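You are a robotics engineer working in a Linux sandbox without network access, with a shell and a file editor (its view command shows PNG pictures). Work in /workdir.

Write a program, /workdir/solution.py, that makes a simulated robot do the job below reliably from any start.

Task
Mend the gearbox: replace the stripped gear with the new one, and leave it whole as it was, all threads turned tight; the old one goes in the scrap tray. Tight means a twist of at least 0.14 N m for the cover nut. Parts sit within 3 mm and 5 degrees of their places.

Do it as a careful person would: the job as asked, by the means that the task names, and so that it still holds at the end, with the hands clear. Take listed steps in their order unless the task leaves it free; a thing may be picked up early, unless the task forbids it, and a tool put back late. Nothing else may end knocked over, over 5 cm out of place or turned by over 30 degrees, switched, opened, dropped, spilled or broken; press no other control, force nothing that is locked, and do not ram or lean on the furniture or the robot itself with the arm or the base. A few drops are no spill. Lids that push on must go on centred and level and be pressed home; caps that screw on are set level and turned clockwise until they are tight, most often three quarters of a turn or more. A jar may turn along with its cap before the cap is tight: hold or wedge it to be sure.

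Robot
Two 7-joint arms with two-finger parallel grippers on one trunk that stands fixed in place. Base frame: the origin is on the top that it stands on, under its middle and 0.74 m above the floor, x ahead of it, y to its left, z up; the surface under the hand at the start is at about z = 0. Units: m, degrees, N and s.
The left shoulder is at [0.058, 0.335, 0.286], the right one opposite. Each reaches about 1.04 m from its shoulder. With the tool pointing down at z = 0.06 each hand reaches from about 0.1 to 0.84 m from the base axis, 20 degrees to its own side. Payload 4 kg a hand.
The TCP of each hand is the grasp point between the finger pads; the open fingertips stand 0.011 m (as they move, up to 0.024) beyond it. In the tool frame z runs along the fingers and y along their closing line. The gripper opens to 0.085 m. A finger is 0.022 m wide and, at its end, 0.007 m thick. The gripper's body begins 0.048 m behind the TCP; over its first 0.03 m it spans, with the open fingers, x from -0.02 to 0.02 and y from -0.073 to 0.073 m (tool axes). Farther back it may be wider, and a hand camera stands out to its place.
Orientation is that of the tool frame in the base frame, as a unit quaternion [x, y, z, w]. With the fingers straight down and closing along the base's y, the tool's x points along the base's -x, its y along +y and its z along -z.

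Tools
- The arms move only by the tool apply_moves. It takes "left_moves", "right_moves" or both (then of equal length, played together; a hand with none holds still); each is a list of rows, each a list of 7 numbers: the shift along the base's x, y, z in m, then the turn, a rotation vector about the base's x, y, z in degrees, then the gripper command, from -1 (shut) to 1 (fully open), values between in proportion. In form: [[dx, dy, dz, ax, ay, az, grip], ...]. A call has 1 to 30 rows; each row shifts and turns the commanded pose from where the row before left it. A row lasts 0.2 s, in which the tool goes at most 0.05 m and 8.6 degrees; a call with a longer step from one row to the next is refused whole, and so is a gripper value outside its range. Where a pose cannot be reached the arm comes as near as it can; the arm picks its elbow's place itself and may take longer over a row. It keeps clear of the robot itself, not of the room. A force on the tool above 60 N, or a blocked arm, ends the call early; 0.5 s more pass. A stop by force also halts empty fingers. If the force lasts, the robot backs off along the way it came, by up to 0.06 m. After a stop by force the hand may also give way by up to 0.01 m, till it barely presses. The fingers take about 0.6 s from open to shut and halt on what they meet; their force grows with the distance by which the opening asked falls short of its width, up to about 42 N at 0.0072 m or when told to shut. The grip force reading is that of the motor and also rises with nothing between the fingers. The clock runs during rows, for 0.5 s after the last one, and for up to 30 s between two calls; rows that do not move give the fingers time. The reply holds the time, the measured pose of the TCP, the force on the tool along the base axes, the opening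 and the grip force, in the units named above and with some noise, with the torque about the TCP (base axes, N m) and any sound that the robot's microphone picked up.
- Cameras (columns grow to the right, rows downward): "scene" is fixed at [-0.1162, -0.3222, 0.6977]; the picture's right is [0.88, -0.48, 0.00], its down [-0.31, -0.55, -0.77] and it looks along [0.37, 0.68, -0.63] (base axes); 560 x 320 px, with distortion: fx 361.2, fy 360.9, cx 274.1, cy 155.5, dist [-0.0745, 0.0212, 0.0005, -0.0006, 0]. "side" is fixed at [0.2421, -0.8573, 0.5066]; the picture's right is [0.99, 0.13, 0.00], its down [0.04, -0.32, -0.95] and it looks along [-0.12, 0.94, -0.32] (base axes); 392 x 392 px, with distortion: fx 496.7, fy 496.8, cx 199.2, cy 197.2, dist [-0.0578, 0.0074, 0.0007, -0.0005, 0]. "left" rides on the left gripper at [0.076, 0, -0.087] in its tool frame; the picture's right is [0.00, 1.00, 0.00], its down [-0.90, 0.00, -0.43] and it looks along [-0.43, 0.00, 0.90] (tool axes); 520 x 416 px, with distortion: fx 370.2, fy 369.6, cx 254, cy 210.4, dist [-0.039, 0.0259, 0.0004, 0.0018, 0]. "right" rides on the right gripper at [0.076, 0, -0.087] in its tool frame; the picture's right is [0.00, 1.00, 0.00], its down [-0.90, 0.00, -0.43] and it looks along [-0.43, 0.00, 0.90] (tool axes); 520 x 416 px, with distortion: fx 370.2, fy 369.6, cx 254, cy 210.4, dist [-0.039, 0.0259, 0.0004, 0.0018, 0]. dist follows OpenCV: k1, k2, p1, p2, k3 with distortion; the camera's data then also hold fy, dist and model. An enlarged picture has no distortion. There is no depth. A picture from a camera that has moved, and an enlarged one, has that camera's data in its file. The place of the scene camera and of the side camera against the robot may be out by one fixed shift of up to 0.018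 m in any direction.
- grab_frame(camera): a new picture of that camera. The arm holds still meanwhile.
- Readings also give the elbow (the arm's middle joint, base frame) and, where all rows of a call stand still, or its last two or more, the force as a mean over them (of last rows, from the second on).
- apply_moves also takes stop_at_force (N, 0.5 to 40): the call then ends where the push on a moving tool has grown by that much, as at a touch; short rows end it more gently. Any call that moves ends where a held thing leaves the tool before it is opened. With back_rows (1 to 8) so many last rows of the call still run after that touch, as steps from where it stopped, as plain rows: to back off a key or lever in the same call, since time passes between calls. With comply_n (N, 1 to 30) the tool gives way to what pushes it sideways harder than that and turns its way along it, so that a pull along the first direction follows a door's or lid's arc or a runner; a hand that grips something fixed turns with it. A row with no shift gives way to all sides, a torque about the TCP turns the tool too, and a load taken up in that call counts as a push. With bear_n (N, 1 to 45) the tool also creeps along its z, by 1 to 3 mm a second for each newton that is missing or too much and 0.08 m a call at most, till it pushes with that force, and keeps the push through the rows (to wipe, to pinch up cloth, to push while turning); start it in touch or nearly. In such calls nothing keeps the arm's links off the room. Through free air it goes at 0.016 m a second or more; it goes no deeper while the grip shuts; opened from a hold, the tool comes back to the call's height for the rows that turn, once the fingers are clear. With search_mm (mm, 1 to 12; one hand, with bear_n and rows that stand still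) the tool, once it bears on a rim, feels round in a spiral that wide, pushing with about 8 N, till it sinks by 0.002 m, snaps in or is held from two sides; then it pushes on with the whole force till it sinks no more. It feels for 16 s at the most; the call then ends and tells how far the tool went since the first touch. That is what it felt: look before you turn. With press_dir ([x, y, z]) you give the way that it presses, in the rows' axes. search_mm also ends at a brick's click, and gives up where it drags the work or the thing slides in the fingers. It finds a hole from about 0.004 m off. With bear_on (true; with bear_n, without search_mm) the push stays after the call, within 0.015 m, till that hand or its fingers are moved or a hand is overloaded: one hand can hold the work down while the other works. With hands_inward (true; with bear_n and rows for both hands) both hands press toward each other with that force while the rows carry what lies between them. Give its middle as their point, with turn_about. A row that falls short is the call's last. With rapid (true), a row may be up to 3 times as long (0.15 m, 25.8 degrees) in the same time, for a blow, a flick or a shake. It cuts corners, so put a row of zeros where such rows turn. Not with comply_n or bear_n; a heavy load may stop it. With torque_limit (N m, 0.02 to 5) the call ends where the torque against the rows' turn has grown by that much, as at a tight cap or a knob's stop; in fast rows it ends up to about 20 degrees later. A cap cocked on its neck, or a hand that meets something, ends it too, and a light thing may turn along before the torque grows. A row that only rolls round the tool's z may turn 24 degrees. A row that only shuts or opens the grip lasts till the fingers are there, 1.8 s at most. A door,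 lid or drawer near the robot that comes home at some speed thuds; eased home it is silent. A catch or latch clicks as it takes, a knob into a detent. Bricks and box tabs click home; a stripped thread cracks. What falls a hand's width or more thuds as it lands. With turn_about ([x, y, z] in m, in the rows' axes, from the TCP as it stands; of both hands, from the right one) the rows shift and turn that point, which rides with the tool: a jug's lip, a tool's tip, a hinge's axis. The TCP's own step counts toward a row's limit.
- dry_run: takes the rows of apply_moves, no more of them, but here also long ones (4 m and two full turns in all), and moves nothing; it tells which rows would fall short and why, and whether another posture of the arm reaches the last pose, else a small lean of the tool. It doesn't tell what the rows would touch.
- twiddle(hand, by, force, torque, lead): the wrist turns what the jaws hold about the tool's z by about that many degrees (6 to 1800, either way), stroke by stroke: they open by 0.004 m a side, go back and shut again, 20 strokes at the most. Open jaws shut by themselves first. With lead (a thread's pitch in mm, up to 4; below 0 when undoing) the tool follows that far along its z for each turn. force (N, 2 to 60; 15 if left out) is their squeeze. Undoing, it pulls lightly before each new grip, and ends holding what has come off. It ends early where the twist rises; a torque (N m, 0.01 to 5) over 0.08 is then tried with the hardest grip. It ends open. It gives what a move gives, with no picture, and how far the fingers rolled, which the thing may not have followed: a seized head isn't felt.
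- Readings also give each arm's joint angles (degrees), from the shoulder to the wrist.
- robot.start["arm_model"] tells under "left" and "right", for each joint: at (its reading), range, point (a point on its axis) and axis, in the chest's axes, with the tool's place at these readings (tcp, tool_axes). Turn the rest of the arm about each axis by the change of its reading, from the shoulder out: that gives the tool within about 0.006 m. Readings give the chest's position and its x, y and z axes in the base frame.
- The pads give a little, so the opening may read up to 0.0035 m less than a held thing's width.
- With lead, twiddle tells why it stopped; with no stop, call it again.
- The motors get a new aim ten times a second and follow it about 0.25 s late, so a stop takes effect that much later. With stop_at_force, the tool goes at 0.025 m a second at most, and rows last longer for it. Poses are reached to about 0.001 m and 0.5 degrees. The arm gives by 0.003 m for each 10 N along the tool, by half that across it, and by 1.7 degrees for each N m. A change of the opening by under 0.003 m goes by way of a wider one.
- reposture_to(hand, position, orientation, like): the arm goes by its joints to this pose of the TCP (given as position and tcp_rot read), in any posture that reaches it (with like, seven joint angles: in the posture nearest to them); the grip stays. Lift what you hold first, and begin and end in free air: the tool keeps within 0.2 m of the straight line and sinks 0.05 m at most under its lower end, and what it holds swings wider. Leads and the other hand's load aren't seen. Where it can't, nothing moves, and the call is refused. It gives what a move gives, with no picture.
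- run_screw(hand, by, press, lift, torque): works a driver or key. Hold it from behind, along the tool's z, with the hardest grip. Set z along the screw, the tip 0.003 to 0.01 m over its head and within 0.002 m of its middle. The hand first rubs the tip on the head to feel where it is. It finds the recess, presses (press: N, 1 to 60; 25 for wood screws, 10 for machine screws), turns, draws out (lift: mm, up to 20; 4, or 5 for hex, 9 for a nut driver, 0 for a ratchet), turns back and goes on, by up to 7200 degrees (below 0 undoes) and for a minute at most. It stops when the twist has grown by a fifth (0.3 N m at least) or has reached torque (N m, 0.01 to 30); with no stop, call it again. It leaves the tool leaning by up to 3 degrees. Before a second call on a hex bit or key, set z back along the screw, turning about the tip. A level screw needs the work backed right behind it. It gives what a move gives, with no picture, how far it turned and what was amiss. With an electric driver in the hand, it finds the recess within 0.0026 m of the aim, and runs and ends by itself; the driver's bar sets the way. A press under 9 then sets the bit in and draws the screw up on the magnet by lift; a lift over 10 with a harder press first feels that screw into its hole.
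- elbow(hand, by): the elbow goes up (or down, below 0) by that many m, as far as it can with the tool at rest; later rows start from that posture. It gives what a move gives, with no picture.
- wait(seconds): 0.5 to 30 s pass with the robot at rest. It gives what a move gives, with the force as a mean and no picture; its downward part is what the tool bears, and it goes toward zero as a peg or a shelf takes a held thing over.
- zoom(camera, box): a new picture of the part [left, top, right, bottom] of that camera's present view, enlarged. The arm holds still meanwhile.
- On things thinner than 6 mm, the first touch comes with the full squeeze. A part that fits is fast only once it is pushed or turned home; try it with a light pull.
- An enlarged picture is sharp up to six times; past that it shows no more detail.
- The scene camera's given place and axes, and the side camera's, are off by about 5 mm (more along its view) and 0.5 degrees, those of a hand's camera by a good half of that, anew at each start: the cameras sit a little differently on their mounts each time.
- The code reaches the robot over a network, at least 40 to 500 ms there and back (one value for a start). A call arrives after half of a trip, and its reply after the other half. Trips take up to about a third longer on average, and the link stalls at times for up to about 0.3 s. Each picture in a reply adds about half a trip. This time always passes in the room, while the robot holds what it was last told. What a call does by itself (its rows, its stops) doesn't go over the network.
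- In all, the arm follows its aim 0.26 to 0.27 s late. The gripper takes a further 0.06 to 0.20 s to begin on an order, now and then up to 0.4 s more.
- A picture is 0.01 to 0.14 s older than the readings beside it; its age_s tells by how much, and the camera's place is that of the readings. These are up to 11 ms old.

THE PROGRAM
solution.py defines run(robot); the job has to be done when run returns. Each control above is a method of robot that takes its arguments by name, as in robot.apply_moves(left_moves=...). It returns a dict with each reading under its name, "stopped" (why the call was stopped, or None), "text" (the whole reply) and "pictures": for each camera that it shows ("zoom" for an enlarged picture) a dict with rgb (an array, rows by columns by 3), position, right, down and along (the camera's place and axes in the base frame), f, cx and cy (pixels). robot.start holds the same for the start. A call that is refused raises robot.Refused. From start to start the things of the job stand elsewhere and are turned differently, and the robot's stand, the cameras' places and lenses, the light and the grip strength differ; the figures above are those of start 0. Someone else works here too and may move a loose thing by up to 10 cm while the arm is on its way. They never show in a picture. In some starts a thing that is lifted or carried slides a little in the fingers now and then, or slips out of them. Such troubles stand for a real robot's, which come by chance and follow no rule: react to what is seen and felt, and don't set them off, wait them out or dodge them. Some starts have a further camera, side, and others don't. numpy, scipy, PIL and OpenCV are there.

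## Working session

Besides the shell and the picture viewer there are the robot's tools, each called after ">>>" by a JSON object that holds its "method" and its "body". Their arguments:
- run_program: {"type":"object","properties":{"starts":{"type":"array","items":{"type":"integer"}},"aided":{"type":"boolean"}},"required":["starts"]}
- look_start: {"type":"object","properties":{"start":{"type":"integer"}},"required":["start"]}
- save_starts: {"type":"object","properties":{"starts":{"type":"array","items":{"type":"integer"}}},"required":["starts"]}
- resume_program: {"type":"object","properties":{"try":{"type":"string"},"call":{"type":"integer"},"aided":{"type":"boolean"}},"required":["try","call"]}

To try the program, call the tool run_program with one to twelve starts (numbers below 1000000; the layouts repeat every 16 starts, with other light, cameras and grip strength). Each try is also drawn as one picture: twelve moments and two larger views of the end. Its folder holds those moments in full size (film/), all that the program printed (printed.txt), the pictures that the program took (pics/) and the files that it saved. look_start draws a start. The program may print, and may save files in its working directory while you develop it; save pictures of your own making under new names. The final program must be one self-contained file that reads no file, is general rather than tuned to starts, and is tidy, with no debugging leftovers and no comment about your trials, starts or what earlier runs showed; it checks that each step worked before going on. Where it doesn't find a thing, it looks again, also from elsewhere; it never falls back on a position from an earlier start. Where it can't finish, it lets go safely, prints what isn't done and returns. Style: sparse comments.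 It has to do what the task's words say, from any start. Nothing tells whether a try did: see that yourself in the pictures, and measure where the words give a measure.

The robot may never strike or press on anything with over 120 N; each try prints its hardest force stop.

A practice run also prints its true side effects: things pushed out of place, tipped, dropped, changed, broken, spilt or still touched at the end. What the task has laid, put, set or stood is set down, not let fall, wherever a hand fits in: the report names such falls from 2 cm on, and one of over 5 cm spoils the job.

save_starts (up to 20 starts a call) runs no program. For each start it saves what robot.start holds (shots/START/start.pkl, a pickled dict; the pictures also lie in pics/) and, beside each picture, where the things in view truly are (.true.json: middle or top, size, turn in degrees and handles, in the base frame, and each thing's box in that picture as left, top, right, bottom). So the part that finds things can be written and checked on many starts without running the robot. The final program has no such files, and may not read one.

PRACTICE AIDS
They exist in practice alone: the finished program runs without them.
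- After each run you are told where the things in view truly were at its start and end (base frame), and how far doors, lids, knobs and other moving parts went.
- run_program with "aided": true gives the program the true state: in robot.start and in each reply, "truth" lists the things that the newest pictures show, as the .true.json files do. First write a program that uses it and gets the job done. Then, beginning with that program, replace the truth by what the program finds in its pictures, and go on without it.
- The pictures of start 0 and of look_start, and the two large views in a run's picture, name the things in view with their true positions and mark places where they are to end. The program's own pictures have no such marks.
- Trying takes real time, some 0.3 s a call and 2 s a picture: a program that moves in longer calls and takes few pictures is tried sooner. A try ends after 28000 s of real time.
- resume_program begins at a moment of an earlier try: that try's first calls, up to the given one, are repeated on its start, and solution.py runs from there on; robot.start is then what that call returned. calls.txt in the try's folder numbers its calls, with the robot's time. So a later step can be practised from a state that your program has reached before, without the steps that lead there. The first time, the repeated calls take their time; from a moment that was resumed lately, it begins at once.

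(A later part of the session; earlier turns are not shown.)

```bash
cd /workdir; sed -n 1,430p src/d_job.py
```

```text
# The job

ORDER = (OLD_GEAR, NEW_GEAR, SPINDLE, COVER, NUT)
HUB = np.array([0.19, 0.12])
HEADROOM = 0.055  # over the bench; below it the hand feels its way
TOURS = (((0.22, 0.02, -180, 8), (0.22, 0.22, -180, 8), (0.22, 0.36, -190, 0), (0.2, 0.12, -255, 8), (0.2, 0.16, -105, 8)),
         ((0.1, 0.1, -100, 0), (0.3, 0.42, -130, 0), (0.24, 0.44, -200, -15), (0.3, 0.2, -200, -15),
          (0.14, 0.14, -270, 0), (0.24, -0.1, -200, 0)))


def strain(lean):
    return lean / 75 if lean > 0 else -lean / 48


class Job:
    def __init__(self, robot):
        self.arm = Arm(robot)
        self.sight = Sight(robot, self.arm)
        self.bare, self.box = np.zeros(Terrain.SHAPE, bool), None
        self.places, self.load, self.hold, self.grasp = {}, None, None, None
        self.done, self.parked, self.missing = set(), {NEW_GEAR}, []
        self.failed_grips, self.failed_spots = [], []
        self.first_views, self.first_places = [], {}
        self.tracks = {}  # of things that creep over the bench: place, time and velocity
        self.upset = False  # the tray may have been struck since the old gear went in

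    # Finding a way

    def terrain(self, gripped=None, width=1.0, bare=None):
        """All that stands on the bench, but for the pieces of the gripped thing up to that width."""
        ground = Terrain(self.bare if bare is None else bare)
        ground.add(ground.within(np.zeros(2), 0.055), 0.13)
        if self.box is not None:
            housing = ground.inside(self.box, HOUSING_SIZE)
            ground.add(ground.inside(self.box, BASE_SIZE), 0.007)
            for x, y in product((-0.06, 0.06), (-0.023, 0.023)):
                ground.add(ground.within(self.box([x, y, 0]), 0.0055), 0.012)
            ground.add(ground.inside(self.box, (0.108, 0.028)), 0.03)
            ground.add(housing, 0.042)
            ground.add(housing & ~ground.inside(self.box * Frame([-0.008, 0, 0]), (0.07, 0.045)), HOUSING_RIM)
            ground.add(ground.inside(self.box * Frame([-0.035, -0.033, 0]), (0.009, 0.022)), 0.052)
            ground.add(ground.within(self.box(NUT.seat), 0.003), STUD_TOP)
        for part, frame in self.places.items():
            if part is TRAY:
                ground.add(ground.inside(frame, TRAY_SIZE), TRAY_FLOOR)
                ground.add(ground.inside(frame, TRAY_SIZE) & ~ground.inside(frame, TRAY_HOLLOW), TRAY_RIM)
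            elif part is not self.load:
                for solid in part.bodies:
                    if part is not gripped or np.ptp(solid.corners[:, 1]) > width + 0.002:
                        ground.add_solid(frame(solid.corners))
        return ground

    def admits(self, ground, pose, points, shifts=np.zeros(3)):
        """Whether the hand has room in this pose, so shifted: the fingers barely, the rest with some to spare."""
        world, fingers = Frame.of_hand(pose)(points) + shifts[..., None, :], points[:, 2] > -0.03
        return (self.arm.may_reach(pose, points, shifts) & (ground.gap(world[..., fingers, :], 0.002) > 0.0003)
                & (ground.gap(world[..., ~fingers, :], 0.006) > 0.004))

    def body(self):
        points = hand_points(self.arm.width)
        return points if self.load is None else np.vstack([points, self.grasp(self.load.points)])

    def route(self, ground, goal, then):
        """Poses that lead up, across and down towards the goal, clear of all things and within reach."""
        here, body = self.arm.pose, self.body()
        there = Frame.of_hand(goal)(body)
        if ground.gap(there, 0.004) < 0.003 or not self.arm.may_reach(goal, body):
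            return None
        above = goal + RISE * max(0.0, HEADROOM - there[:, 2].min())
        hub_before, hub_after = np.r_[HUB, 0, here[3:]], np.r_[HUB, 0, goal[3:]]
        ways = ([], [np.r_[goal[:3], here[3:]]], [np.r_[here[:3], goal[3:]]], [hub_after], [hub_before],
                [hub_before, np.r_[HUB, 0, here[3], 0, 0], np.r_[HUB, 0, goal[3], 0, 0], hub_after])
        routes = []
        for rank, way in enumerate(ways):
            legs = np.array([here, *way, goal]) * (1 - RISE)
            samples = np.vstack([np.linspace(a, b, 2 + int(np.abs((b - a) / [0.008, 0.008, 1, 6, 6, 6]).max()))
                                 for a, b in zip(legs, legs[1:])])
            hands = [Frame.of_hand(sample) for sample in samples]
            swept = np.vstack([hand(body) for hand in hands])
            level = max(min(here[2], above[2]), 0.007 - ground.gap(swept, 0.006), HEADROOM - swept[:, 2].min())
            legs[:, 2] = np.maximum(level, [here[2], *[level] * len(way), above[2]])
            bends = [self.arm.bend(Frame(level * UP) * hand) for hand in hands]
            if swept[:, 0].max() < max(AHEAD, swept[:len(body), 0].max() + 0.002) and min(bends) > min(LEAST_BEND, bends[0] - 0.01):
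                routes.append((level + 0.003 * rank, [*legs, above]))
        for _, poses in sorted(routes, key=lambda route: route[0]):
            if self.arm.reaches([*poses, goal, *then]):
                return poses
        return None

    def sidestep(self, ground):
        """Close to the left arm the hand may have no room to rise; it then feels its way out sideways."""
        arm, here, body = self.arm, self.arm.pose, self.arm.frame(self.body())
        rise, apart = max(0.02, 0.17 - here[2]) * RISE, distance(here[:2], arm.left_base)
        if apart > 0.2 or arm.reaches([here, here + rise]):
            return False
        for shift in np.vstack([ring(radius, up, 12) for radius in (0.03, 0.06, 0.1) for up in (0.005, 0.025)]):
            there = here + np.r_[shift, 0, 0, 0]
            if (distance(there[:2], arm.left_base) > apart + 0.015
                    and ground.gap(body + np.linspace(0, shift, 12)[1:, None], 0.004).min() > 0.002
                    and arm.reaches([there, there + rise])):
                note('== sidestep', shift)
                return arm.shift(shift, 0.005, stop_at_force=5)
        return False

    def go(self, goal, then=(), ground=None):
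        """Goes to the pose if it and those that follow can be reached."""
        arm, goal, ground = self.arm, np.array(goal, float), ground or self.terrain()
        poses = self.route(ground, goal, then)
        if poses is None and self.sidestep(ground):
            poses = self.route(ground, goal, then)
        if poses is None:
            return False
        arrived = arm.travel(poses, 0.03 if self.load is None else 0.02)
        if arrived and poses[-1][2] > goal[2] + 0.001:
            arrived = arm.follow([goal], 0.005, stop_at_force=4)
        self.check_load()
        if arm.stopped:
            raise Trouble("the hand was stopped on its way")
        return arrived and distance(arm.frame.p, goal[:3]) < 0.015

    def retreat(self):
        return any(self.go(np.r_[HUB, height, self.arm.pose[3], 0, 0]) for height in (0.14, 0.19))

    def unwind(self):
        """Turns the wrist back if it has flipped over."""
        arm = self.arm
        twist, bend = arm.reply["right_joint angles"][4:6]
        if (bend < 0 or abs(twist) > 110) and self.go(np.r_[HUB, 0.34, arm.pose[3], 0, 0]):
            note('== unwind')
            any(arm.reposture("right", Frame([*HUB, height], attitude(yaw)), [80, 30, 0, 80, 0, 70, yaw + 100])
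                for yaw in (-180, -90, 0) for height in (0.3, 0.38))

    def make_room(self, point):
        arm = self.arm
        if distance(point[:2], arm.left_base) < 0.22 and len(arm.left_turns(point)):
            if distance(arm.frame.p[:2], arm.left_base) < 0.18:
                self.retreat()
            arm.left_away(point)

    # Finding things

    def load_pieces(self):
        return [] if self.load is None else [self.grasp(solid.corners) for solid in self.load.shape]

    def overview(self, stations):
        height = 0.29 if self.load is None else 0.34
        for x, y, yaw, lean in stations:
            if self.go((x, y, height, yaw, lean, 0)):
                TR.tag = 'tour'
                yield self.sight.snap(load=self.load_pieces())

    def circle(self, point, gap, half=None):
        """Views of the point from up to three sides."""
        shots, taken, ground = [], [], self.terrain()
        yaws = sorted(range(-270, 1, 45), key=lambda yaw: abs(yaw - self.arm.pose[3]))
        for spread, lean in ((80, 0), (80, -25), (40, 0), (40, 25), (40, -25)):
            for yaw in yaws:
                pose = np.r_[point - attitude(yaw, lean) @ [0.03, 0, gap], yaw, lean, 0]
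                if len(shots) < 3 and all(abs(yaw - other) > spread for other in taken) and self.go(pose, ground=ground):
                    taken.append(yaw)
                    shots.append(self.sight.snap(point if half else None, half, self.load_pieces()))
                    yield shots[-1]

    def open_bench(self, part):
        """All that is known not to be the part. Small unknown patches may be the part itself."""
        return self.terrain(part, bare=cv2.morphologyEx(np.uint8(self.bare), cv2.MORPH_CLOSE, disc(15)) > 0)

    def spots(self, part, upright):
        """Where the first solid of a thing could be."""
        grid = block((-0.08, 0.46), (-0.25, 0.62), (part.level,) * 2 if upright else (0.005, 0.085), 0.005)
        ground = Terrain(self.bare)
        plausible = ground.gap(grid[:, None] * [1, 1, 0], 0.0) > -0.15
        return grid[plausible & (self.terrain().gap(grid[:, None], 0.02) < 0.06)]

    def inspect(self, part, guess):
        """Measures from close by a thing in any position; gives its frame, its score and its track, if any."""
        gap, ground = 0.1 if self.load is None else 0.15, self.open_bench(part)
        floors = {0.0, float(self.terrain().under(guess(part.middle), 0))}
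        self.places[part], found = guess, (guess, 0.0, None)
        self.make_room(guess.p)
        TR.tag = 'inspect ' + part.name
        if next(self.circle(guess(part.middle), gap), None) is not None:
            guess, velocity = self.sight.watch(part, guess, ground, self.load_pieces())
            if velocity is None:
                found = *self.measure(part, guess, gap, floors), None
            else:
                found = self.trail(part, guess, gap, velocity)
        del self.places[part]
        note('inspect', part.name, '%.2f' % found[1], ERR(part, found[0]), 'printed' * bool(self.is_printed(part, *found[:2])))
        return (guess, 0.0, None) if self.is_printed(part, *found[:2]) else found

    def is_printed(self, part, frame, score):
        """What was there while the part was still elsewhere is only a likeness, as on the leaflet."""
        homes = self.first_places.get(part, frame), self.box
        return (all(distance(home.p[:2], frame.p[:2]) > part.radius + 0.04 for home in homes)
                and align(part.shape, frame, self.first_views, [0.002] * 3 + [0.02] * 3, (0.003, 0.002))[1] > 0.4 * score)

    def measure(self, part, guess, gap, floors):
        point = guess(part.middle)
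        views = self.sight.views(list(self.circle(point, gap, part.radius + 0.03)))
        heights = (part.level,) * 2 if part is TRAY else (max(0.004, point[2] - 0.035), point[2] + 0.035)
        spots = block(*zip(point[:2] - 0.05, point[:2] + 0.05), heights, 0.004)
        fits = [fit[:2] for fit in self.sight.search(part, views, spots, 3, (0,) * (part is TRAY))[:1]]
        if fits and part is not TRAY:
            fits += [self.sight.resting(part, views, fits[0][0], floor) for floor in floors]
        if part is not TRAY and (not fits or distance(fits[0][0](part.middle), point) > 0.004):
            fits.append(self.sight.resting(part, views, guess, 0.0))
        if part is COVER:
            fits.append(align(part.shape, guess, views, [0.01] * 3 + [0.3] * 3, Sight.FINE))
        if fits and part is NEW_GEAR and distance(point[:2], self.box(part.seat)[:2]) < 0.03:
            # White on pale grey: it scores low in the housing.
            frame, score = align(part.shape, self.box * Frame(part.seat), views, Sight.PINNED, Sight.FINE)
            fits.append((frame, score + 0.12))
        return max(fits, key=lambda fit: fit[1], default=(guess, 0.0))

    def trail(self, part, guess, gap, velocity):
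        """Measures a creeping thing; the views are shifted along with it."""
        since = self.arm.time
        views = self.sight.views(list(islice(self.circle(guess(part.middle) + 6 * velocity, gap, part.radius + 0.04), 2)))
        for view in views:
            view.given = Frame(velocity * (since - view.time)) * view.given
        frame, score = self.sight.resting(part, views, guess, 0.0)
        return frame, score + 0.05, (frame, since, velocity)

    def guesses(self, part, shots):
        """Where the part may be: first as each picture comes in, and then from all of them together."""
        views = []
        for shot in shots:
            views += self.sight.views([shot])
            self.bare |= self.sight.bare_bench(views[-1:])
            frame, score = self.sight.lying(part, views[-1], self.open_bench(part), self.spots(part, True))
            note('lying', '%.2f' % score, frame and ERR(part, frame))
            if score > 0.33:
                yield frame
        found = self.sight.search(part, views, self.spots(part, part is TRAY), 6, (0,) * (part is TRAY), Sight.COARSE)
        note('guesses', [('%.2f %.2f' % item[1:], ERR(part, item[0])) for item in found[:4]])
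        yield from [frame for frame, outline, colour in found[:3] if outline * colour > 0.04]

    def find(self, part):
        note('== find', part.name)
        if self.load is None:
            self.arm.grip(0.085)
        last = self.places.pop(part, None)
        best, tried = (last, 0.0, None), []
        TR.tag = 'around ' + part.name
        rounds = ((self.circle(last.p * [1, 1, 0], 0.21) if last else (), 0.5), (self.overview(TOURS[0]), 0.48),
                  (self.overview(TOURS[1]), 0.44), (self.overview(TOURS[0]), 0.38))
        for shots, enough in rounds:
            if enough < 0.4:
                tried.clear()
            for guess in self.guesses(part, shots):
                if all(distance(guess(part.middle), other(part.middle)) > 0.025 or abs(guess.tilt - other.tilt) * part.radius > 1.1
                       for other in tried):
                    tried.append(guess)
                    best = max(best, self.inspect(part, guess), key=lambda fit: fit[1])
                if best[1] >= enough:
                    break
            if best[1] >= enough:
                if best[2]:
                    self.tracks[part] = best[2]
                return self.register(part, best[0])
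        raise Stuck(f"the {part.name} is nowhere to be seen")

    def register(self, part, frame):
        for floor in (0.0, TRAY_FLOOR, *[COVER.seat[2]] * (part is COVER)):
            if frame.tilt < 4 and abs(frame.p[2] - floor) < 0.002:
                frame = Frame.upright([*(frame(part.middle) - part.middle)[:2], floor], frame.heading)
        footprint = Terrain(np.ones(Terrain.SHAPE, bool))
        for solid in part.bodies:
            footprint.add_solid(frame(solid.corners))
        self.bare |= cv2.dilate(np.uint8(footprint.height > 0), disc(2)) > 0
        self.places[part] = frame
        if part in self.missing:
            self.missing.remove(part)
        self.review(part)

    def review(self, part):
        if part in ORDER and part is not NUT:
            (self.done.add if self.is_home(part) else self.done.discard)(part)

    def miss(self, part):
        self.tracks.pop(part, None)
        if part not in self.missing:
            self.missing.append(part)

    def is_seated(self, part):
        off = (self.box * Frame(part.seat)).inverse() * self.places[part]
        if part is COVER:
            return off.tilt < 3 and distance(off(SPINDLE.seat), SPINDLE.seat) < 0.0022 and distance(off(NUT.seat), NUT.seat) < 0.0022
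        if part is NUT:
            return off.tilt < 12 and np.linalg.norm(off.p[:2]) < 0.003 and -0.003 < off.p[2] < 0.011
        return off.tilt < 8 and np.linalg.norm(off.p) < 0.0025

    def is_home(self, part):
        if part is not OLD_GEAR:
            return self.is_seated(part)
        middle = self.places[TRAY].inverse()(self.places[part](part.middle))
        return bool((np.abs(middle) < [TRAY_HOLLOW[0] / 2, TRAY_HOLLOW[1] / 2, 0.033]).all())

    def look(self, part):
        """Updates the place of a thing under the hand; false if it is not there."""
        TR.tag = 'look ' + part.name
        pinned = part in (OLD_GEAR, NEW_GEAR, SPINDLE) and self.is_seated(part)
        guess = Frame(self.box(part.seat), self.places[part].R) if pinned else self.places[part]
        seen = self.sight.look(part, guess, pinned, self.load_pieces())
        if seen is None:
            self.miss(part)
        else:
            self.places[part] = seen
        return seen is not None

    def foresee(self, part, time):
        """The part's place at that time."""
        if part in self.tracks:
            frame, since, velocity = self.tracks[part]
            self.places[part] = Frame(velocity * (time - since)) * frame
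        return self.places[part]

    def look_before(self, part, time):
        """Looks at the part; one that creeps, twice and just before that time."""
        if part not in self.tracks:
            return self.look(part)
        for lead in (7, 4.5):
            self.arm.wait(float(np.clip(time - lead - self.arm.time, 0.5, 20)))
            self.foresee(part, self.arm.time + 0.3)
            if not self.look(part):
                return False
            seen, (before, since, _) = self.places[part], self.tracks[part]
            self.tracks[part] = seen, self.arm.time, (seen(part.middle) - before(part.middle)) * [1, 1, 0] / (self.arm.time - since)
            note('track', 1000 * self.tracks[part][2], 'early by', time - self.arm.time)
        return True

    def calibrate(self):
        """Measures the gearbox from all sides, and with it how the camera sits on its mount."""
        self.make_room(self.box(NUT.seat))
        TR.tag = 'box'
        stations = ((-90, 0, 0.14), (-135, 0, 0.12), (-180, 20, 0.19), (-225, -15, 0.13), (-270, 0, 0.14))
        views = self.sight.views([self.sight.snap(self.box([0.005, 0, 0.06]), 0.06) for yaw, lean, z in stations
                                  if self.go((*self.box.p[:2], z, yaw, lean, 0))])
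        if len(views) < 3:
            return False
        self.box, score = align(GEARBOX.shape, self.box, views, [0.01, 0.01, 0, 0, 0, 0.1],
                                (0.008, 0.005, 0.003, 0.002, 0.0012), [0.003, 0.003, 0.004, 0.006, 0.006, 0.006])
        note('calibrated', len(views), score, self.box.p, self.box.heading, self.sight.mount)
        if score < 0.45:
            self.sight.mount[:] = 0
        return score >= 0.45

    def survey(self):
        self.arm.left_away(HUB + [0, 0.12])
        views = []
        for stations in (*TOURS, TOURS[0]):
            views += self.sight.views(list(self.overview(stations)))
            self.bare = self.sight.bare_bench(views)
            for frame, _, _ in self.sight.search(GEARBOX, views, self.spots(GEARBOX, True), 6, (0,), Sight.COARSE)[:1]:
                self.box = frame
                self.bare |= Terrain.inside(frame, BASE_SIZE)
                self.places = {part: frame * Frame(part.seat) for part in (OLD_GEAR, SPINDLE, COVER, NUT)}
                if self.calibrate():
                    return self.chart(views)
            self.box, self.places = None, {}
        raise Stuck("the gearbox is nowhere to be seen")

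    def chart(self, views):
        self.bare = self.sight.bare_bench(views) | Terrain.inside(self.box, np.add(BASE_SIZE, 0.016))
        self.places = {part: self.box * Frame(part.seat) for part in self.places}
        for part in (TRAY, NEW_GEAR):
            for view in views:
                view.maps.clear()
            found = self.sight.search(part, views, self.spots(part, True), 6, (0,), (0.008, 0.005, 0.003, 0.002))
            note('chart', part.name, [('%.2f %.2f' % item[1:], ERR(part, item[0])) for item in found[:2]])
            if found and found[0][1] > 0.3 and found[0][2] > 0.35:
                self.register(part, found[0][0])
            else:
                self.miss(part)
        self.first_views, self.first_places = views, dict(self.places)

    # Picking up

    def grips(self, part):
        """Attitudes of the hand that close square across the part, with how awkward they are."""
        frame, now = self.places[part], self.arm.pose[3]
        axis, standing = frame.R[:, 2], not 8 < frame.tilt < 172
        first = self.box.heading if standing else bearing(axis[1], axis[0])
        square = np.cross(axis, turn([0, 0, first])[:, 0] if abs(axis[2]) > 0.7 else -UP)
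        square = frame.R[:, 1] if part is COVER else square / np.linalg.norm(square)
        for angle in np.arange(0, 360, 180 if part is COVER else 15 if abs(axis[2]) > 0.5 else 7.5):
            closing = turn(axis * angle) @ square
            yaw, roll = (bearing(-closing[0], closing[1]) + 290) % 360 - 290, -math.degrees(math.asin(closing[2]))
            if abs(roll) > 31:
                continue
            along = attitude(yaw, 0, roll).T @ -axis
            straight = bearing(along[0], along[2])
            for lean in (straight + np.arange(-25, 26, 12.5) if frame.tilt < 8 else np.arange(-35, 66, 10)):
                slant = wrap(lean - straight)
                ends = [1.5 * strain(slant) if frame.tilt < 60 else strain(slant)]
                ends += [strain(wrap(slant + side * rest)) + 0.1 for rest in part.rests[1:] for side in (-1, 1)
                         if rest < frame.tilt - 40]
                cost = max(strain(lean), min(ends)) + abs(roll) / 60 + (abs(yaw - now) + abs(yaw + 240) / 2) / 2000
                cost += 0.4 * (part is COVER and abs(wrap(yaw - frame.heading)) > 90)
                cost += sum(p is part and abs(yaw - y) < 25 and abs(lean - l) < 15 for p, y, l in self.failed_grips)
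                yield cost, (yaw, lean, roll)

    @staticmethod
    def grip_pose(frame, hold, angles, offset=0.0):
        pad = [offset, 0, tip_reach(hold.width) - hold.depth]
        return np.r_[frame(hold.contact * UP) - attitude(*angles) @ pad, angles]

    @staticmethod
    def grip_shifts(frame, hold, angles):
        """Shifts of the hand that leave enough of the part between the pads, with how much worse they hold."""
        R, aside = attitude(*angles), 0.007 + 0.65 * hold.leeway
        shifts = np.array([[x, 0, -z] for x in np.linspace(-aside, aside, 5) for z in (0, 0.002, 0.0035, 0.0055, 0.009)])
        line = np.linspace([-hold.leeway, 0, hold.span[0]], [hold.leeway, 0, hold.span[1]], 40)
        local = (line - hold.contact * UP) @ frame.R.T @ R - shifts[:, None]
        between = (np.abs(local[..., 0]) < 0.0085) & (local[..., 2] < hold.depth - 0.0032)
        length = between.mean(1) * distance(line[0], line[-1])
        cost = 0.1 * shifts.any(1) + 0.15 * np.abs(shifts[:, 0]) / aside + 0.5 * np.maximum(0, 1 - length / 0.01)
        return shifts[length > 0.003] @ R.T, cost[length > 0.003]

    def approaches(self, part, ground):
        """Holds that leave the hand room, the best first, each with a pose over the part and the one in which to close."""
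        frame, options = self.places[part], []
        for rank, usual in enumerate(part.holds):
            around, holds = self.terrain(part, usual.width), (usual, replace(usual, opening=usual.width + 0.005))
            hands = [np.vstack([hand_points(hold.opening), hand_points(hold.width)]) for hold in holds]
            for cost, angles in self.grips(part):
                pose, (shifts, flaws) = self.grip_pose(frame, usual, angles), self.grip_shifts(frame, usual, angles)
```

```bash
cd /workdir; sed -n 431,740p src/d_job.py
```

```text
                costs = np.array([np.where(self.admits(around, pose, hand, shifts), flaws, np.inf) for hand in hands])
                costs += [[cost + 0.4 * rank], [cost + 0.4 * rank + 0.25]]
                if np.isfinite(costs).any():
                    narrow, k = np.unravel_index(costs.argmin(), costs.shape)
                    options.append((costs.min(), holds[narrow], pose + np.r_[shifts[k], 0, 0, 0], around))
        for _, hold, pose, around in sorted(options, key=lambda option: option[0]):
            opened = hand_points(hold.opening)
            hover = pose - np.r_[0.03 * attitude(*pose[3:])[:, 2], 0, 0, 0]
            hover += RISE * np.clip(0.006 - ground.gap(Frame.of_hand(hover)(opened), 0.004), 0, 0.04)
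            if self.admits(around, pose, opened, np.linspace(0, hover[:3] - pose[:3], 8)).all():
                yield hold, hover, pose

    def approach(self, part):
        ground = self.terrain()
        for self.hold, hover, pose in islice(self.approaches(part, ground), 40):
            self.arm.grip(self.hold.opening)
            try:
                if self.go(hover, [pose], ground):
                    return hover, pose
            except Trouble:
                self.failed_grips.append((part, *pose[3:5]))
                raise
        creeping = part in self.tracks
        self.miss(part)
        if not creeping and self.drag(part):
            raise Trouble(f"the {part.name} had to be drawn into the open")
        raise NoWay(f"the {part.name} is out of reach")

    def ways_out(self, part, ground):
        """Shifts over the bench that bring the part to where it can be gripped, the best first, with their costs."""
        frame, hold = self.places[part], part.holds[0]
        shifts = block((-0.14, 0.14), (-0.21, 0.21), (0, 0), 0.007)
        ways = frame(part.corners) + np.linspace(0, shifts, 25)[:, :, None]
        blocked, length = ground.under(ways, 0) > TRAY_FLOOR + 0.001, np.linalg.norm(shifts, axis=1)
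        cost = 10 * (blocked.any(0) & ~blocked[0]).mean(-1) + 4 * length + 2 * (length < 0.012)
        cost += sum((ground.under(ways[-1], margin) > TRAY_FLOOR + 0.001).mean(-1) for margin in (0, 0.008, 0.016, 0.024))
        cost += 8 * np.maximum(0, 0.16 - np.linalg.norm((frame.p + shifts)[:, :2] - self.arm.left_base, axis=1))
        poses = [self.grip_pose(frame, hold, angles) + (0.001 if part is COVER else 0.0055) * RISE
                 for _, angles in sorted(self.grips(part))[:24]]
        for spare in (0, 0.006, 0.012):
            tight, opened = np.flatnonzero(cost < cost.min() + 1.5), hand_points(hold.opening + spare)
            for pose in poses:
                tight = tight[~self.admits(ground, pose, opened, shifts[tight])]
            cost[tight] += 0.5
        return sorted(zip(cost, shifts), key=lambda way: way[0])

    def drag(self, part):
        """Draws a thing that lies too tight for a grip into the open, with the shut fingers pressed on it."""
        arm, frame, ground, whole = self.arm, self.places[part], self.terrain(part), self.terrain()
        if frame(part.corners)[:, 2].min() > 0.015:
            return False
        hand, options = hand_points(0.0), []
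        for (cost, shift), along, lean, yaw in product(self.ways_out(part, ground)[:40:3], {0, part.holds[0].leeway, -part.holds[0].leeway},
                                                       (0, 15, -15, 30), range(-270, -89, 30)):
            point = frame(part.middle + [0.85 * along, 0, 0])
            point[2] = whole.under(point, 0.006)
            pose = np.r_[point - attitude(yaw, lean)[:, 2] * tip_reach(0), yaw, lean, 0]
            pose += RISE * (point[2] - Frame.of_hand(pose)(hand)[:, 2].min())
            if self.admits(ground, pose, hand, np.linspace(0, shift, 13)).all():
                crowding = max(0.0, 0.17 - distance(Frame.of_hand(pose)(-0.15 * UP)[:2], arm.left_base))
                options.append((cost + 0.3 * strain(lean) + 2 * abs(along) + 8 * crowding, pose, shift))
        arm.grip(0.0)
        for _, pose, shift in sorted(options, key=lambda option: option[0])[:60]:
            if self.go(pose + 0.025 * RISE, [pose, pose + np.r_[shift, 0, 0, 0]], whole):
                arm.shift(-0.032 * UP, 0.003, stop_at_force=2)
                arm.play([arm.row()] * 4 + [arm.row(shift / 25)] * 25, bear_n=4, comply_n=8, press_dir=[0, 0, -1])
                arm.shift(0.03 * UP)
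                self.places[part] = Frame(shift) * frame
                if distance(frame.p[:2], self.places[TRAY].p[:2]) < TRAY.radius + part.radius:
                    self.missing.insert(0, TRAY)
                return True
        return False

    def take_hold(self, part, frame):
        """Notes the part as held; the pads have centred and squared it."""
        held = self.arm.frame.inverse() * frame
        R = turn([0, -bearing(held.R[0, 2], -held.R[2, 2]), 0]) @ DOWN
        if part is COVER and held.R[1, 1] < 0:
            R = R @ turn([0, 0, 180])
        self.load, self.grasp = part, Frame(held(self.hold.contact * UP) * [1, 0, 1] - self.hold.contact * R[:, 2], R)
        self.done.discard(part)
        self.parked.discard(part)
        self.tracks.pop(part, None)

    def pick(self, part):
        arm = self.arm
        note('== pick', part.name)
        for _ in range(4):
            self.make_room(self.places[part].p)
            if part in self.tracks:
                arm.wait(0.5)
            meeting = arm.time + 19
            planned = self.foresee(part, meeting)
            hover, pose = self.approach(part)
            if not self.look_before(part, meeting):
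                raise Trouble(f"the {part.name} is not where it was")
            seen = self.foresee(part, self.arm.time + 4.5)
            if np.linalg.norm(seen(part.corners) - planned(part.corners), axis=1).max() < (0.011 if part in self.tracks else 0.005):
                break
        else:
            self.miss(part)
            raise Trouble(f"the {part.name} keeps moving")
        hover = arm.pose_of(seen * planned.inverse() * Frame.of_hand(hover))
        arm.follow([hover])
        arm.settle(hover, 0.001)
        seen = self.foresee(part, self.arm.time + 2.6)
        pose = arm.pose_of(seen * planned.inverse() * Frame.of_hand(pose))
        if arm.follow([pose], 0.005, stop_at_force=4) and part not in self.tracks:
            arm.settle(pose)
        if distance(arm.frame.p, pose[:3]) < 0.0035:
            arm.grip(0.0)
            if abs(arm.width - self.hold.width) < 0.003:
                self.take_hold(part, seen)
                self.check_grasp(lifted=False)
                if seen.p[2] > 0.03 or self.is_seated(part):
                    return self.draw(0.038)
                return self.ease_out()
            arm.grip(self.hold.opening)
        self.failed_grips.append((part, *pose[3:5]))
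        arm.follow([hover], 0.01)
        if part in self.tracks:
            self.miss(part)
        raise Trouble(f"no hold on the {part.name}")

    def ease_out(self):
        """Lifts the load off the bench, and from under the gearbox's overhang."""
        self.draw(0.005)
        ground, body = self.terrain(), self.arm.frame(self.body())
        for shift in np.vstack([ring(radius, 0, 12) for radius in (0, 0.005, 0.01, 0.02, 0.03)]):
            if ground.gap(body + shift + 0.006 * UP, 0.004) > 0:
                self.arm.shift(shift + 0.005 * UP, 0.004, stop_at_force=5)
                break
        self.check_load()

    def lose_load(self, how):
        part, self.load = self.load, None
        self.places[part] = self.arm.frame * self.grasp
        self.miss(part)
        raise Trouble(f"the {part.name} {how}")

    def check_load(self):
        if self.load is not None and self.arm.width < self.hold.width - 0.004:
            self.lose_load("has slipped out")

    def check_grasp(self, lifted=True):
        """Updates how the load sits in the fingers; false if that cannot be made out."""
        TR.tag = 'held ' + self.load.name
        seen = self.sight.held(self.load, self.grasp, lifted)
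        self.grasp = seen or self.grasp
        return seen is not None

    def draw(self, by):
        """Lifts the load clear; if it sticks, it is lowered and let go."""
        arm, top = self.arm, self.arm.pose[2] + by
        for options in ({"stop_at_force": 10}, {"stop_at_force": 15, "comply_n": 2}):
            arm.shift((top - arm.pose[2]) * UP, 0.004, **options)
            self.check_load()
            if arm.pose[2] > top - 0.003:
                return
            arm.play([arm.row()] * 5, comply_n=1)
        arm.shift((top - by - arm.pose[2]) * UP, 0.003, stop_at_force=3)
        arm.grip(self.hold.opening)
        self.lose_load("sticks")

    # Putting down

    @property
    def slant(self):
        """The hand's lean that holds the load upright."""
        return bearing(self.grasp.R[0, 2], -self.grasp.R[2, 2])

    def hold_pose(self, point, yaw, tilt=0.0):
        """The pose that puts the load at the point; the cover is kept square to the yaw."""
        angles = [yaw, wrap(self.slant + tilt), 0.0]
        if self.load is COVER:
            angles[0] -= wrap(Frame(R=attitude(0, self.slant) @ self.grasp.R).heading, 180)
        pose = np.r_[point - attitude(*angles) @ self.grasp.p, angles]
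        return pose + RISE * max(0.0, 0.0008 - Frame.of_hand(pose)(hand_points(self.hold.width))[:, 2].min())

    def ways_to(self, point):
        now = self.arm.pose[3]
        if self.load is COVER:
            yaws = np.arange(-720, 361, 360) + self.box.heading + 180 * (self.grasp.R[1, 1] < 0)
        else:
            yaws = np.arange(-720, 361, 15) + self.box.heading
        return [(point, yaw, 0) for yaw in sorted(yaws[(yaws > -292) & (yaws < 80)], key=lambda yaw: abs(yaw - now) + abs(yaw + 240) / 2)]

    def free_spots(self):
        """Ways to set the load down on the bench, upright if it can be and else as it would lie."""
        part, ground = self.load, self.terrain()
        for other, frame in self.places.items():
            if other is TRAY:
                ground.add(ground.inside(frame, TRAY_SIZE), TRAY_RIM)
            elif other is not part and other in (NEW_GEAR, NUT):
                ground.add(ground.within(frame(other.middle), other.radius + 0.008), 0.05)
        for point in self.failed_spots:
            ground.add(ground.within(point, 0.035), 0.05)
        grid = block((0.0, 0.34), (-0.14, 0.48), (0, 0), 0.01)
        grid = grid[(grid[:, 0] > self.arm.left_base[0] + 0.13) | (grid[:, 1] < self.arm.left_base[1])]
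        for rest in part.rests:
            options, tried = [], []
            for tilt in {rest, -rest}:
                if strain(wrap(self.slant + tilt)) > 1.15:
                    continue
                for yaw in range(-270, -89 if abs(self.slant) < 30 else 61, 15 if part is COVER else 30):
                    R = attitude(yaw, self.slant + tilt) @ self.grasp.R
                    origin = -(part.corners @ R.T)[:, 2].min() * UP if rest else np.zeros(3)
                    hand = Frame.of_hand(self.hold_pose(origin, yaw, tilt))
                    thing = (hand * self.grasp)(part.points)
                    near = grid[(ground.gap(grid[:, None] + thing, 0.008) > -0.002) & (self.arm.bend(hand, grid) > LEAST_BEND)]
                    points = np.vstack([hand(hand_points(self.hold.opening + 0.01)), thing]) + 0.003 * UP
                    room = sum(ground.gap(near[:, None] + points, margin) > 0 for margin in (0.006, 0.012, 0.018, 0.024))
                    cost = np.linalg.norm(near - self.box.p, axis=1) - 0.03 * room + abs(yaw - self.arm.pose[3]) * 0.0003
                    cost += 2 * np.maximum(0, 0.2 - np.linalg.norm(near[:, :2] - self.arm.left_base, axis=1))
                    cost += 4 * np.maximum(0, 0.06 - near[:, 0])
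                    if rest:
                        cost += 0.15 * self.regrip_blocks(ground, hand * self.grasp, near)
                    options += [(c, yaw, tilt, *spot) for c, spot in zip(cost[room > 0], near[room > 0] + origin)]
            for _, yaw, tilt, *point in sorted(options):
                if all(distance(point, other) > 0.03 or abs(yaw - other_yaw) > 30 for other, other_yaw in tried):
                    tried.append((point, yaw))
                    yield np.array(point), yaw, tilt
                    if len(tried) > 20:
                        break

    def regrip_blocks(self, ground, frame, spots):
        """For a load laid on its side at each of the spots: in how many ways the grip that stands it up is hindered."""
        hold, stem = self.load.holds[0], bearing(frame.R[1, 2], frame.R[0, 2])
        blocks = np.zeros(len(spots))
        for yaw, lean in ((stem, 55), (stem + 180, -35)):
            pose = self.grip_pose(frame, hold, (yaw, lean, 0)) + 0.01 * RISE
            hand = Frame.of_hand(pose)
            blocks += (ground.gap(spots[:, None] + hand(hand_points(hold.opening)), 0.008) < 0) | (self.arm.bend(hand, spots) < 2 * LEAST_BEND)
        return blocks

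    def bring(self, ways, above):
        """Carries the load over the first of the places that can be reached, and checks how it sits in the fingers."""
        ground = self.terrain()
        fingers = np.vstack([hand_points(self.hold.opening), hand_points(self.hold.width)])
        for way in ways:
            pose = self.hold_pose(*way)
            hover = pose + above * RISE
            hover += RISE * np.clip(0.006 - ground.gap(Frame.of_hand(hover)(self.body()), 0.004), 0, 0.04)
            try:
                arrived = self.admits(ground, pose + 0.001 * RISE, fingers) and self.go(hover, [pose], ground)
            except Trouble:
                if self.load is not None:
                    self.failed_spots.append(way[0])
                raise
            if arrived:
                self.check_grasp()
                return way
        raise NoWay(f"there is no way to put the {self.load.name} down")

    def lower(self, way, entry):
        """Lowers the load till it rests, letting it find its guide; true if it got all the way down."""
        arm, goal = self.arm, self.hold_pose(*way)
        mouth = goal + (entry + 0.003) * RISE

        def short():
            self.check_load()
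            return arm.pose[2] - goal[2]

        if arm.follow([mouth], 0.005, stop_at_force=4):
            arm.settle(mouth, 0.0004)
            arm.shift(-(short() + 0.003) * UP, 0.002, stop_at_force=3)
        if entry:
            arm.play([arm.row()] * 12, bear_n=5, comply_n=1.5, press_dir=[0, 0, -1])
            if max(0.0025, entry / 2) < short() < entry + 0.0025:
                note('SEARCH', 1000 * short())
                arm.play([arm.row()] * 2, bear_n=8, search_mm=4, press_dir=[0, 0, -1])
        note('short', 1000 * short())
        return -0.004 < short() < (0.0028 if entry else 0.0035)

    def release(self, seated=False):
        part, arm = self.load, self.arm
        frame = self.box * Frame(part.seat) if seated else arm.frame * self.grasp
        arm.grip(self.hold.opening)
        self.load = None
        self.register(part, frame)
        arm.shift(0.03 * UP)
        if self.look(part):
            self.review(part)

    def set_down(self):
        part = self.load
        note('== set down', part.name)
        way = self.bring(self.free_spots(), 0.05)
        if not self.lower(way, 0):
            self.arm.shift(0.03 * UP)
            before = self.grasp
            self.check_grasp()
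            if distance(before.p, self.grasp.p) < 0.002 or not self.lower(way, 0):
                self.failed_spots.append(way[0])
                raise Trouble(f"the {part.name} does not come down to the bench")
        self.release()
        if way[2]:
            self.failed_spots.append(way[0])
            self.miss(part)

    def let_go(self):
        """Puts the load down by feel alone."""
        arm, part = self.arm, self.load
        arm.shift(max(0.0, 0.17 - arm.pose[2]) * UP, 0.005, stop_at_force=10)
        with suppress(Trouble):
            poses = (self.hold_pose(*way) for way in self.free_spots())
            any(self.go(np.r_[pose[:2], 0.17, pose[3:]], [pose]) for pose in poses)
        if self.load is not None:
            arm.shift(-arm.pose[2] * UP, 0.005, stop_at_force=3)
            self.load, self.places[part] = None, arm.frame * self.grasp
```

```bash
cd /workdir; sed -n 741,1020p src/d_job.py; cat dev/trace2.py dev/trace.py dev/x8.py
```

```text
            self.miss(part)
        arm.grip(self.hold.opening)
        arm.shift(0.05 * UP, 0.005, stop_at_force=10)

    def put_in(self, host, offset, entry):
        """Puts the load in the tray or in the parked cover, wherever that is by now."""
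        note('== put in', host.name)
        for _ in range(4):
            point = self.places[host](offset)
            self.make_room(point)
            way = self.bring(self.ways_to(point), 0.045)
            if not self.look(host):
                raise Trouble(f"the {host.name} is not where it was")
            way = (self.places[host](offset), *way[1:])
            if distance(point, way[0]) < 0.005:
                self.arm.follow([self.hold_pose(*way) + 0.03 * RISE], 0.01)
                if self.lower(way, entry):
                    return self.release()
                self.draw(0.02)
        raise NoWay(f"the {self.load.name} does not go into the {host.name}")

    def seat(self):
        """Puts the load in its place in the gearbox, and keeps hold of it."""
        part, arm = self.load, self.arm
        note('== seat', part.name)
        point = self.box([*part.seat[:2], STUD_TOP - part.entry] if part is NUT else part.seat)
        self.make_room(self.box(NUT.seat))
        for _ in range(3):
            way = self.bring(self.ways_to(point), 0.016 if part is NUT else 0.045)
            if part is COVER:
                top = self.places[SPINDLE](0.059 * UP) - self.box(SPINDLE.seat)
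                over_spindle = self.hold_pose(point + top * [1, 1, 0] + 0.036 * UP, way[1])
                arm.follow([over_spindle])
                arm.settle(over_spindle)
                arm.shift(-0.012 * UP, 0.002, stop_at_force=3)
            if self.lower(way, part.entry):
                return way
            self.draw(max(0.005, self.hold_pose(*way)[2] + 0.04 - arm.pose[2]))
        if part is not NEW_GEAR:
            self.done.discard(ORDER[ORDER.index(part) - 1])
        raise NoWay(f"the {part.name} does not go home")

    # The nut

    def nut_pose(self, foot, yaw):
        """The fingers stay well above the cover, lest they drag it round."""
        return self.grip_pose(Frame([*self.box(NUT.seat)[:2], foot + 0.002]), NUT.holds[0], (yaw, 0, 0), -NUT_OFFSET)

    def reach_nut(self, foot):
        """Brings the open fingers round the nut on its stud; gives the yaws between which they can turn it."""
        arm, self.hold = self.arm, NUT.holds[0]
        self.make_room(self.box(NUT.seat))
        arm.grip(self.hold.opening)
        if distance(arm.frame.p, self.nut_pose(foot, arm.pose[3])[:3]) > 0.006:
            if not any(self.go(self.nut_pose(foot + 0.026, yaw), [self.nut_pose(foot, yaw)]) for yaw in (-210, -180, -240, -135)):
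                raise NoWay("the nut is out of reach")
            pose = self.nut_pose(foot, arm.pose[3])
            arm.settle(pose + 0.026 * RISE, 0.001)
            if not arm.follow([pose], 0.005, stop_at_force=4):
                self.miss(NUT)
                raise Trouble("the fingers met something beside the nut")
        now = arm.pose[3]
        low, high = (next((yaw for yaw in yaws if arm.reaches([self.nut_pose(foot, at) for at in np.linspace(now, yaw, 6)])), now)
                     for yaws in (range(-285, int(now), 15), range(max(-90, int(now)), int(now), -15)))
        if high - low < 45:
            raise NoWay("there is no room to turn the nut")
        note('span', low, high)
        return low, min(high, low + 192)

    def regrip_nut(self, foot, yaw):
        """The open fingers turn back above the gear's stem, which stands close by."""
        arm, goal, above = self.arm, self.nut_pose(foot, yaw), self.nut_pose(foot + 0.007, self.arm.pose[3])
        arm.set_opening(self.hold.opening)
        arm.play([arm.row(), arm.row(above[:3] - arm.frame.p), *arm.stroke(yaw - arm.pose[3], 0), arm.row(-0.007 * UP)])
        arm.settle(goal, 0.0009)
        arm.grip(0.0)
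        if abs(arm.width - self.hold.width) > 0.003:
            arm.grip(self.hold.opening)
            self.miss(NUT)
            raise Trouble("no hold on the nut")

    def unscrew(self):
        note('== unscrew')
        arm, foot, turned = self.arm, self.places[NUT].p[2], 0.0
        self.done.discard(NUT)
        low, high = self.reach_nut(foot)
        while turned < 3600:
            self.regrip_nut(foot, low)
            start = arm.pose[3]
            arm.play(arm.stroke(high - start, (high - start) / 360 * PITCH, 12 if turned else 8))
            angle = max(arm.pose[3] - start, 10)
            turned, foot = turned + angle, min(foot + angle / 360 * PITCH, STUD_TOP - NUT.entry)
            self.places[NUT] = self.box * Frame([*NUT.seat[:2], foot])
            gripped = arm.frame
            arm.shift(0.006 * UP, 0.001, stop_at_force=4)
            if arm.pose[2] > gripped.p[2] + 0.004 or arm.width < self.hold.width - 0.004:
                note('turned', turned)
                self.take_hold(NUT, arm.frame * gripped.inverse() * self.places[NUT])
                return self.draw(0.008)
        raise Trouble("the nut does not come off")

    def run_down(self, low, high):
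        """Screws the nut on till it meets the cover."""
        arm, foot, turned, jams = self.arm, self.places[NUT].p[2], 0.0, 0
        while turned < 3600 and jams < 3:
            self.regrip_nut(foot, high)
            start = arm.pose[3]
            if turned < 350 and foot > NUT.seat[2] + 0.004:
                arm.play(arm.stroke(low - start, 0, 8), bear_n=4, comply_n=2)
            else:
                arm.play(arm.stroke(low - start, (low - start) / 360 * PITCH), torque_limit=0.08)
            angle = max(start - arm.pose[3], 10)
            turned, foot = turned + angle, max(foot - angle / 360 * PITCH, NUT.seat[2])
            self.places[NUT] = self.box * Frame([*NUT.seat[:2], foot])
            if arm.stopped:
                if self.nut_gap() < 0.002:
                    return True
                jams += 1
        return False

    def nut_gap(self):
        TR.tag = 'gap nut'
        seat = self.box * Frame(NUT.seat)
        views = self.sight.close_up(NUT, seat, 0.015)
        fits = [align(NUT.shape, seat * Frame(gap * UP), views, [0.0002, 0.0002, 0.004, 0, 0, 0], Sight.FINE[1:])
                for gap in (0, 0.003, 0.006)]
        frame, score = max(fits, key=lambda fit: fit[1])
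        note('nut gap', 1000 * (frame.p[2] - seat.p[2]), '%.2f' % score, ERR(NUT, frame))
        return frame.p[2] - seat.p[2] if score > 0.4 else math.inf

    def tighten(self):
        note('== tighten')
        arm = self.arm
        low, high = self.reach_nut(self.places[NUT].p[2])
        if not self.run_down(low, high):
            self.unscrew()
            self.park(NUT)
            self.miss(NUT)
            raise Trouble("the nut does not run down its thread")
        # The pads slip on the knurl; the weaker the grip, the more strokes it takes to draw the nut tight.
        note('== slip')
        twists = []
        for _ in range(int(np.clip(round(14 - arm.reply["right_grasp_force"] / 4), 3, 10))):
            self.regrip_nut(NUT.seat[2], min(high, (low + high) / 2 + 30))
            arm.play(arm.stroke(-min(60, high - low), 0, 2), torque_limit=MOST_TWIST)
            twists.append(MOST_TWIST if arm.stopped else arm.reply["right_moment"][2])
            note('twist', arm.reply["right_moment"][2])
        arm.grip(self.hold.opening)
        arm.shift(0.045 * UP)
        arm.grip(0.085)
        if np.mean(twists) < 0.03:
            raise Trouble("the nut does not come tight")
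        print(f"The nut took {len(twists)} last strokes at about {np.mean(twists):.2f} N m.")

    def check_closed(self):
        if not any(self.go((*self.box.p[:2], 0.13, yaw, 0, 0)) for yaw in (-270, -225, -180)):
            raise NoWay("the gearbox cannot be looked at")
        if not self.look(COVER) or not self.is_seated(COVER):
            self.done.discard(COVER)
            raise Trouble("the cover has shifted under the nut")
        if self.nut_gap() > 0.0025:
            self.miss(NUT)
            raise Trouble("the nut is not down on the cover")

    # The course of the job

    def take(self, part):
        if self.load not in (None, part):
            self.park(self.load)
        if self.load is None:
            if part is NUT and self.is_seated(NUT):
                self.unscrew()
            else:
                self.pick(part)

    def park(self, part):
        self.take(part)
        try:
            if part is SPINDLE and COVER in self.parked and self.places[COVER].tilt < 3:
                self.put_in(COVER, (NUT.seat[0], 0, 0.001), SPINDLE.entry)
        except NoWay:
            pass
        if self.load is not None:
            self.set_down()
        self.parked.add(part)

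    def install(self, part):
        if part is not NUT or self.load is not None or not self.is_seated(NUT):
            self.take(part)
            if abs(self.slant) > 27:
                return self.park(part)
            try:
                if part is OLD_GEAR:
                    return self.put_in(TRAY, TRAY_FLOOR * UP, 0)
                way = self.seat()
            except NoWay:
                self.park(part)
                raise
            if part is not NUT:
                return self.release(seated=True)
            self.load, self.places[NUT] = None, Frame(way[0])
        self.tighten()
        self.check_closed()
        self.done.add(NUT)

    def step(self):
        if TRAY not in self.places and TRAY not in self.missing:
            return self.survey()
        if self.missing:
            return self.find(self.missing[0])
        wanted = next(part for part in ORDER if part not in self.done)
        stray = wanted is OLD_GEAR and (np.abs(self.box.inverse()(self.places[OLD_GEAR].p)[:2]) > np.divide(HOUSING_SIZE, 2)).any()
        for part in reversed(ORDER[max(ORDER.index(wanted) + 1, 2):]):
            if part not in self.parked and not stray:
                return self.park(part)
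        self.install(wanted)
        if wanted is NUT and self.upset:
            self.upset = False
            self.missing += [TRAY, OLD_GEAR]

    def back_off(self, trouble):
        """After a failed step: up and away, with whatever is still in the fingers."""
        arm = self.arm
        self.upset |= OLD_GEAR in self.done and distance(arm.frame.p[:2], self.places[TRAY].p[:2]) < 0.12
        if self.load is None and arm.width > 0.004:
            arm.grip(max(arm.width + 0.008, 0.0425 * (arm.command + 1)))
        if arm.pose[2] < 0.14:
            arm.shift(0.035 * UP, 0.005, stop_at_force=10)
        if self.load is not None and arm.width > self.hold.width - 0.004 and not self.check_grasp():
            self.let_go()
        if isinstance(trouble, NoWay):
            if distance(arm.frame.p[:2], arm.left_base) < 0.18:
                arm.left_away(arm.frame.p)
            with suppress(Trouble):
                self.retreat()

    def work(self):
        troubles = 0
        for _ in range(60):
            if len(self.done) == len(ORDER) and not self.missing:
                return
            try:
                self.check_load()
                self.unwind()
                self.step()
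            except (Trouble, self.arm.robot.Refused) as trouble:
                print(f"{trouble}.".capitalize()); note('TROUBLE', trouble)
                self.back_off(trouble)
                troubles += 1
                if troubles > 14:
                    break
        raise Stuck("too much has gone wrong")

    def leave(self):
        """Sets down what is still held and takes the hand clear."""
        for _ in range(3):
            try:
                self.check_load()
                if self.load is not None:
                    self.set_down()
            except Trouble as trouble:
                self.back_off(trouble)
        if self.load is not None:
            self.let_go()
        self.arm.shift(max(0.0, 0.22 - self.arm.pose[2]) * UP, 0.02)
        self.arm.grip(0.085)


def run(robot):
    job = Job(robot)
    try:
        job.work()
        print("The gearbox is mended.")
    except Exception as reason:
        note(traceback.format_exc())
        print(f"Not finished: {reason}. Not in place: {', '.join(part.name for part in ORDER if part not in job.done)}.")
    job.leave()


def ERR(part, frame):
    x = TR.truth.get(NAMES.get(part.name, part.name))
    if x is None: return 'at %s t%.0f h%.1f' % (np.round(1000 * frame(part.middle), 1).tolist(), frame.tilt, frame.heading)
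    h = part.corners[:, 2].max()
    return 'err %s t%.0f/%.0f' % (np.round(1000 * (frame([0, 0, h / 2]) - x['centre']), 1).tolist(), frame.tilt, x['tilt'])


import pickle, time, traceback
NAMES = {'cover nut': 'nut', 'gear cover': 'cover', 'clutch spindle': 'spindle', 'stripped gear': 'stripped gear', 'new gear': 'new gear', 'scrap tray': 'tray'}
class Traced:
    def __init__(self, robot):
        self._r = robot; self.start = robot.start; self.Refused = robot.Refused; self.truth = {}; self.n = 0
        self.f = open('log.txt', 'w'); self.jf = open('joints.txt', 'w'); self.pf = open('pics.pkl', 'wb'); self.shown = {}; self.tag = ''; self.last = robot.start
        self._upd(robot.start)
    def _upd(self, r):
        t = r.get('truth') or []
        for x in (t['things'] if isinstance(t, dict) else t):
            if 'centre' in x: self.truth[NAMES.get(x['name'], x['name'])] = x
    def note(self, *a):
        self.f.write('# ' + ' '.join(str(np.round(x, 4).tolist()) if isinstance(x, (np.ndarray, float)) else str(x) for x in a) + '\n'); self.f.flush()
    def __getattr__(self, name):
        fn = getattr(self._r, name)
        def call(**k):
            self.n += 1
            try: r = fn(**k)
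            except self.Refused as e:
                self.f.write('%d %s REFUSED %s\n' % (self.n, name, str(e)[:200])); raise
            self._upd(r)
            if name == 'dry_run':
                self.f.write('%d dry %s\n' % (self.n, 'no %d: ' % len(k['right_moves']) + r['text'].replace('\n', ' | ')[:300] if 'fall short' in r['text'] else 'ok')); return r
            if name in ('grab_frame', 'zoom'):
                p = dict(r['pictures']['zoom' if name == 'zoom' else k['camera']]); p['png'] = cv2.imencode('.png', p.pop('rgb'))[1]
                p.update(n=self.n, tag=self.tag, cam=k['camera'], truth=dict(self.truth), tcp=self.last['right_position'], quat=self.last['right_tcp_rot'], w=self.last['right_grip_width'])
                pickle.dump(p, self.pf); self.pf.flush(); self.f.write('%d pic %s\n' % (self.n, self.tag)); return r
            self.last = r
            R = Rotation.from_quat(r['right_tcp_rot']).as_matrix(); g = r['right_joint angles'][6] - 100
            ch = ''
            for n_, x in self.truth.items():
                v = (x['centre'], x['yaw'], x['tilt'])
                if self.shown.get(n_) != v:
                    self.shown[n_] = v; ch += ' %s%s y%.0f t%.0f' % (n_[:5], [round(c * 1000) for c in x['centre']], x['yaw'], x['tilt'])
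            extra = ' | '.join(x for x in r['text'].split('\n') if x.strip() and not x.startswith(('left_', 'right_', 'chest', 'time_s', 'truth', 'right joints', 'left joints')))
            ch = ' E%s' % [round(c * 100) for c in r['right_elbow']] + ch
            self.jf.write(repr((self.n, name, r['right_joint angles'], r['right_elbow'], r['right_position'], r['right_tcp_rot'], k.get('right_moves'))) + '\n'); self.jf.flush()
            self.f.write('%d %s t%.1f [%.1f %.1f %.1f] y%.1f l%.1f F%s M%s w%.1f g%.0f %s%s %s\n' % (self.n, name[:3] + (str(len(k['right_moves'])) if 'right_moves' in k else ''), r['time_s'], *[c * 1000 for c in r['right_position']],
                g + wrap(math.degrees(math.atan2(-R[0, 1], R[1, 1])) - g), math.degrees(math.atan2(R[2, 0], -R[2, 2])), r['right_contact_force'], r['right_moment'], r['right_grip_width'] * 1000, r['right_grasp_force'],
                ','.join('%s=%s' % (a[:4], b) for a, b in k.items() if a not in ('right_moves', 'hand', 'position', 'orientation', 'like')), ch, extra[:260])); self.f.flush()
            return r
        return call

_run = run
def run(robot):
    global TR
    TR = Traced(robot); t0 = time.time()
    try: _run(TR)
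    except Exception:
        TR.note(traceback.format_exc()); print(traceback.format_exc()[-900:])
    print('sim %.0f s, real %.0f s, %d calls' % (TR.last['time_s'], time.time() - t0, TR.n))
def note(*a): TR.note(*a)

def work(self):
    self.survey(); arm = self.arm
    rng = np.random.default_rng(int(1e4 * TR.start['right_position'][0] + 1e5 * TR.start['left_position'][0]) + 13)
    for k in range(5):
        t0 = arm.time; troubles = []; dropped = False; state = ''
        for _ in range(9):
            try:
                self.check_load()
                if self.missing: self.find(self.missing[0]); continue
                if NUT not in self.parked: self.park(NUT); continue
                self.take(COVER)
                if abs(self.slant) > 27: self.park(COVER); continue
                if dropped: break
                off = np.array([rng.uniform(-0.022, 0.022), rng.uniform(-0.04, 0.04), 0.09 + rng.uniform(0.002, 0.012)])
                way = self.ways_to(self.box.p + off)[0]
                pose = self.hold_pose(way[0], way[1] + rng.choice([0, 0, rng.uniform(-5, 25)]))
                if not self.go(pose): print('no go'); continue
                arm.grip(0.062); arm.wait(1); arm.grip(0.07); dropped = True
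                c = TR.truth['cover']; state = '%s y%d t%d' % (np.round(1000 * (np.array(c['centre']) - self.box.p)).astype(int), c['yaw'], c['tilt'])
                note('DROP', state); self.lose_load('is dropped')
            except Trouble as trouble:
                note('TROUBLE', trouble); troubles.append(str(trouble)[4:]); self.back_off(trouble)
            except Stuck as trouble:
                troubles.append('STUCK'); dropped = False; break
        if not dropped or self.load is not COVER:
            print(state, 'FAILED', troubles[1:]); return
        print(state, 'ok %.0f s' % (arm.time - t0), troubles[1:])
Job.work = work
```

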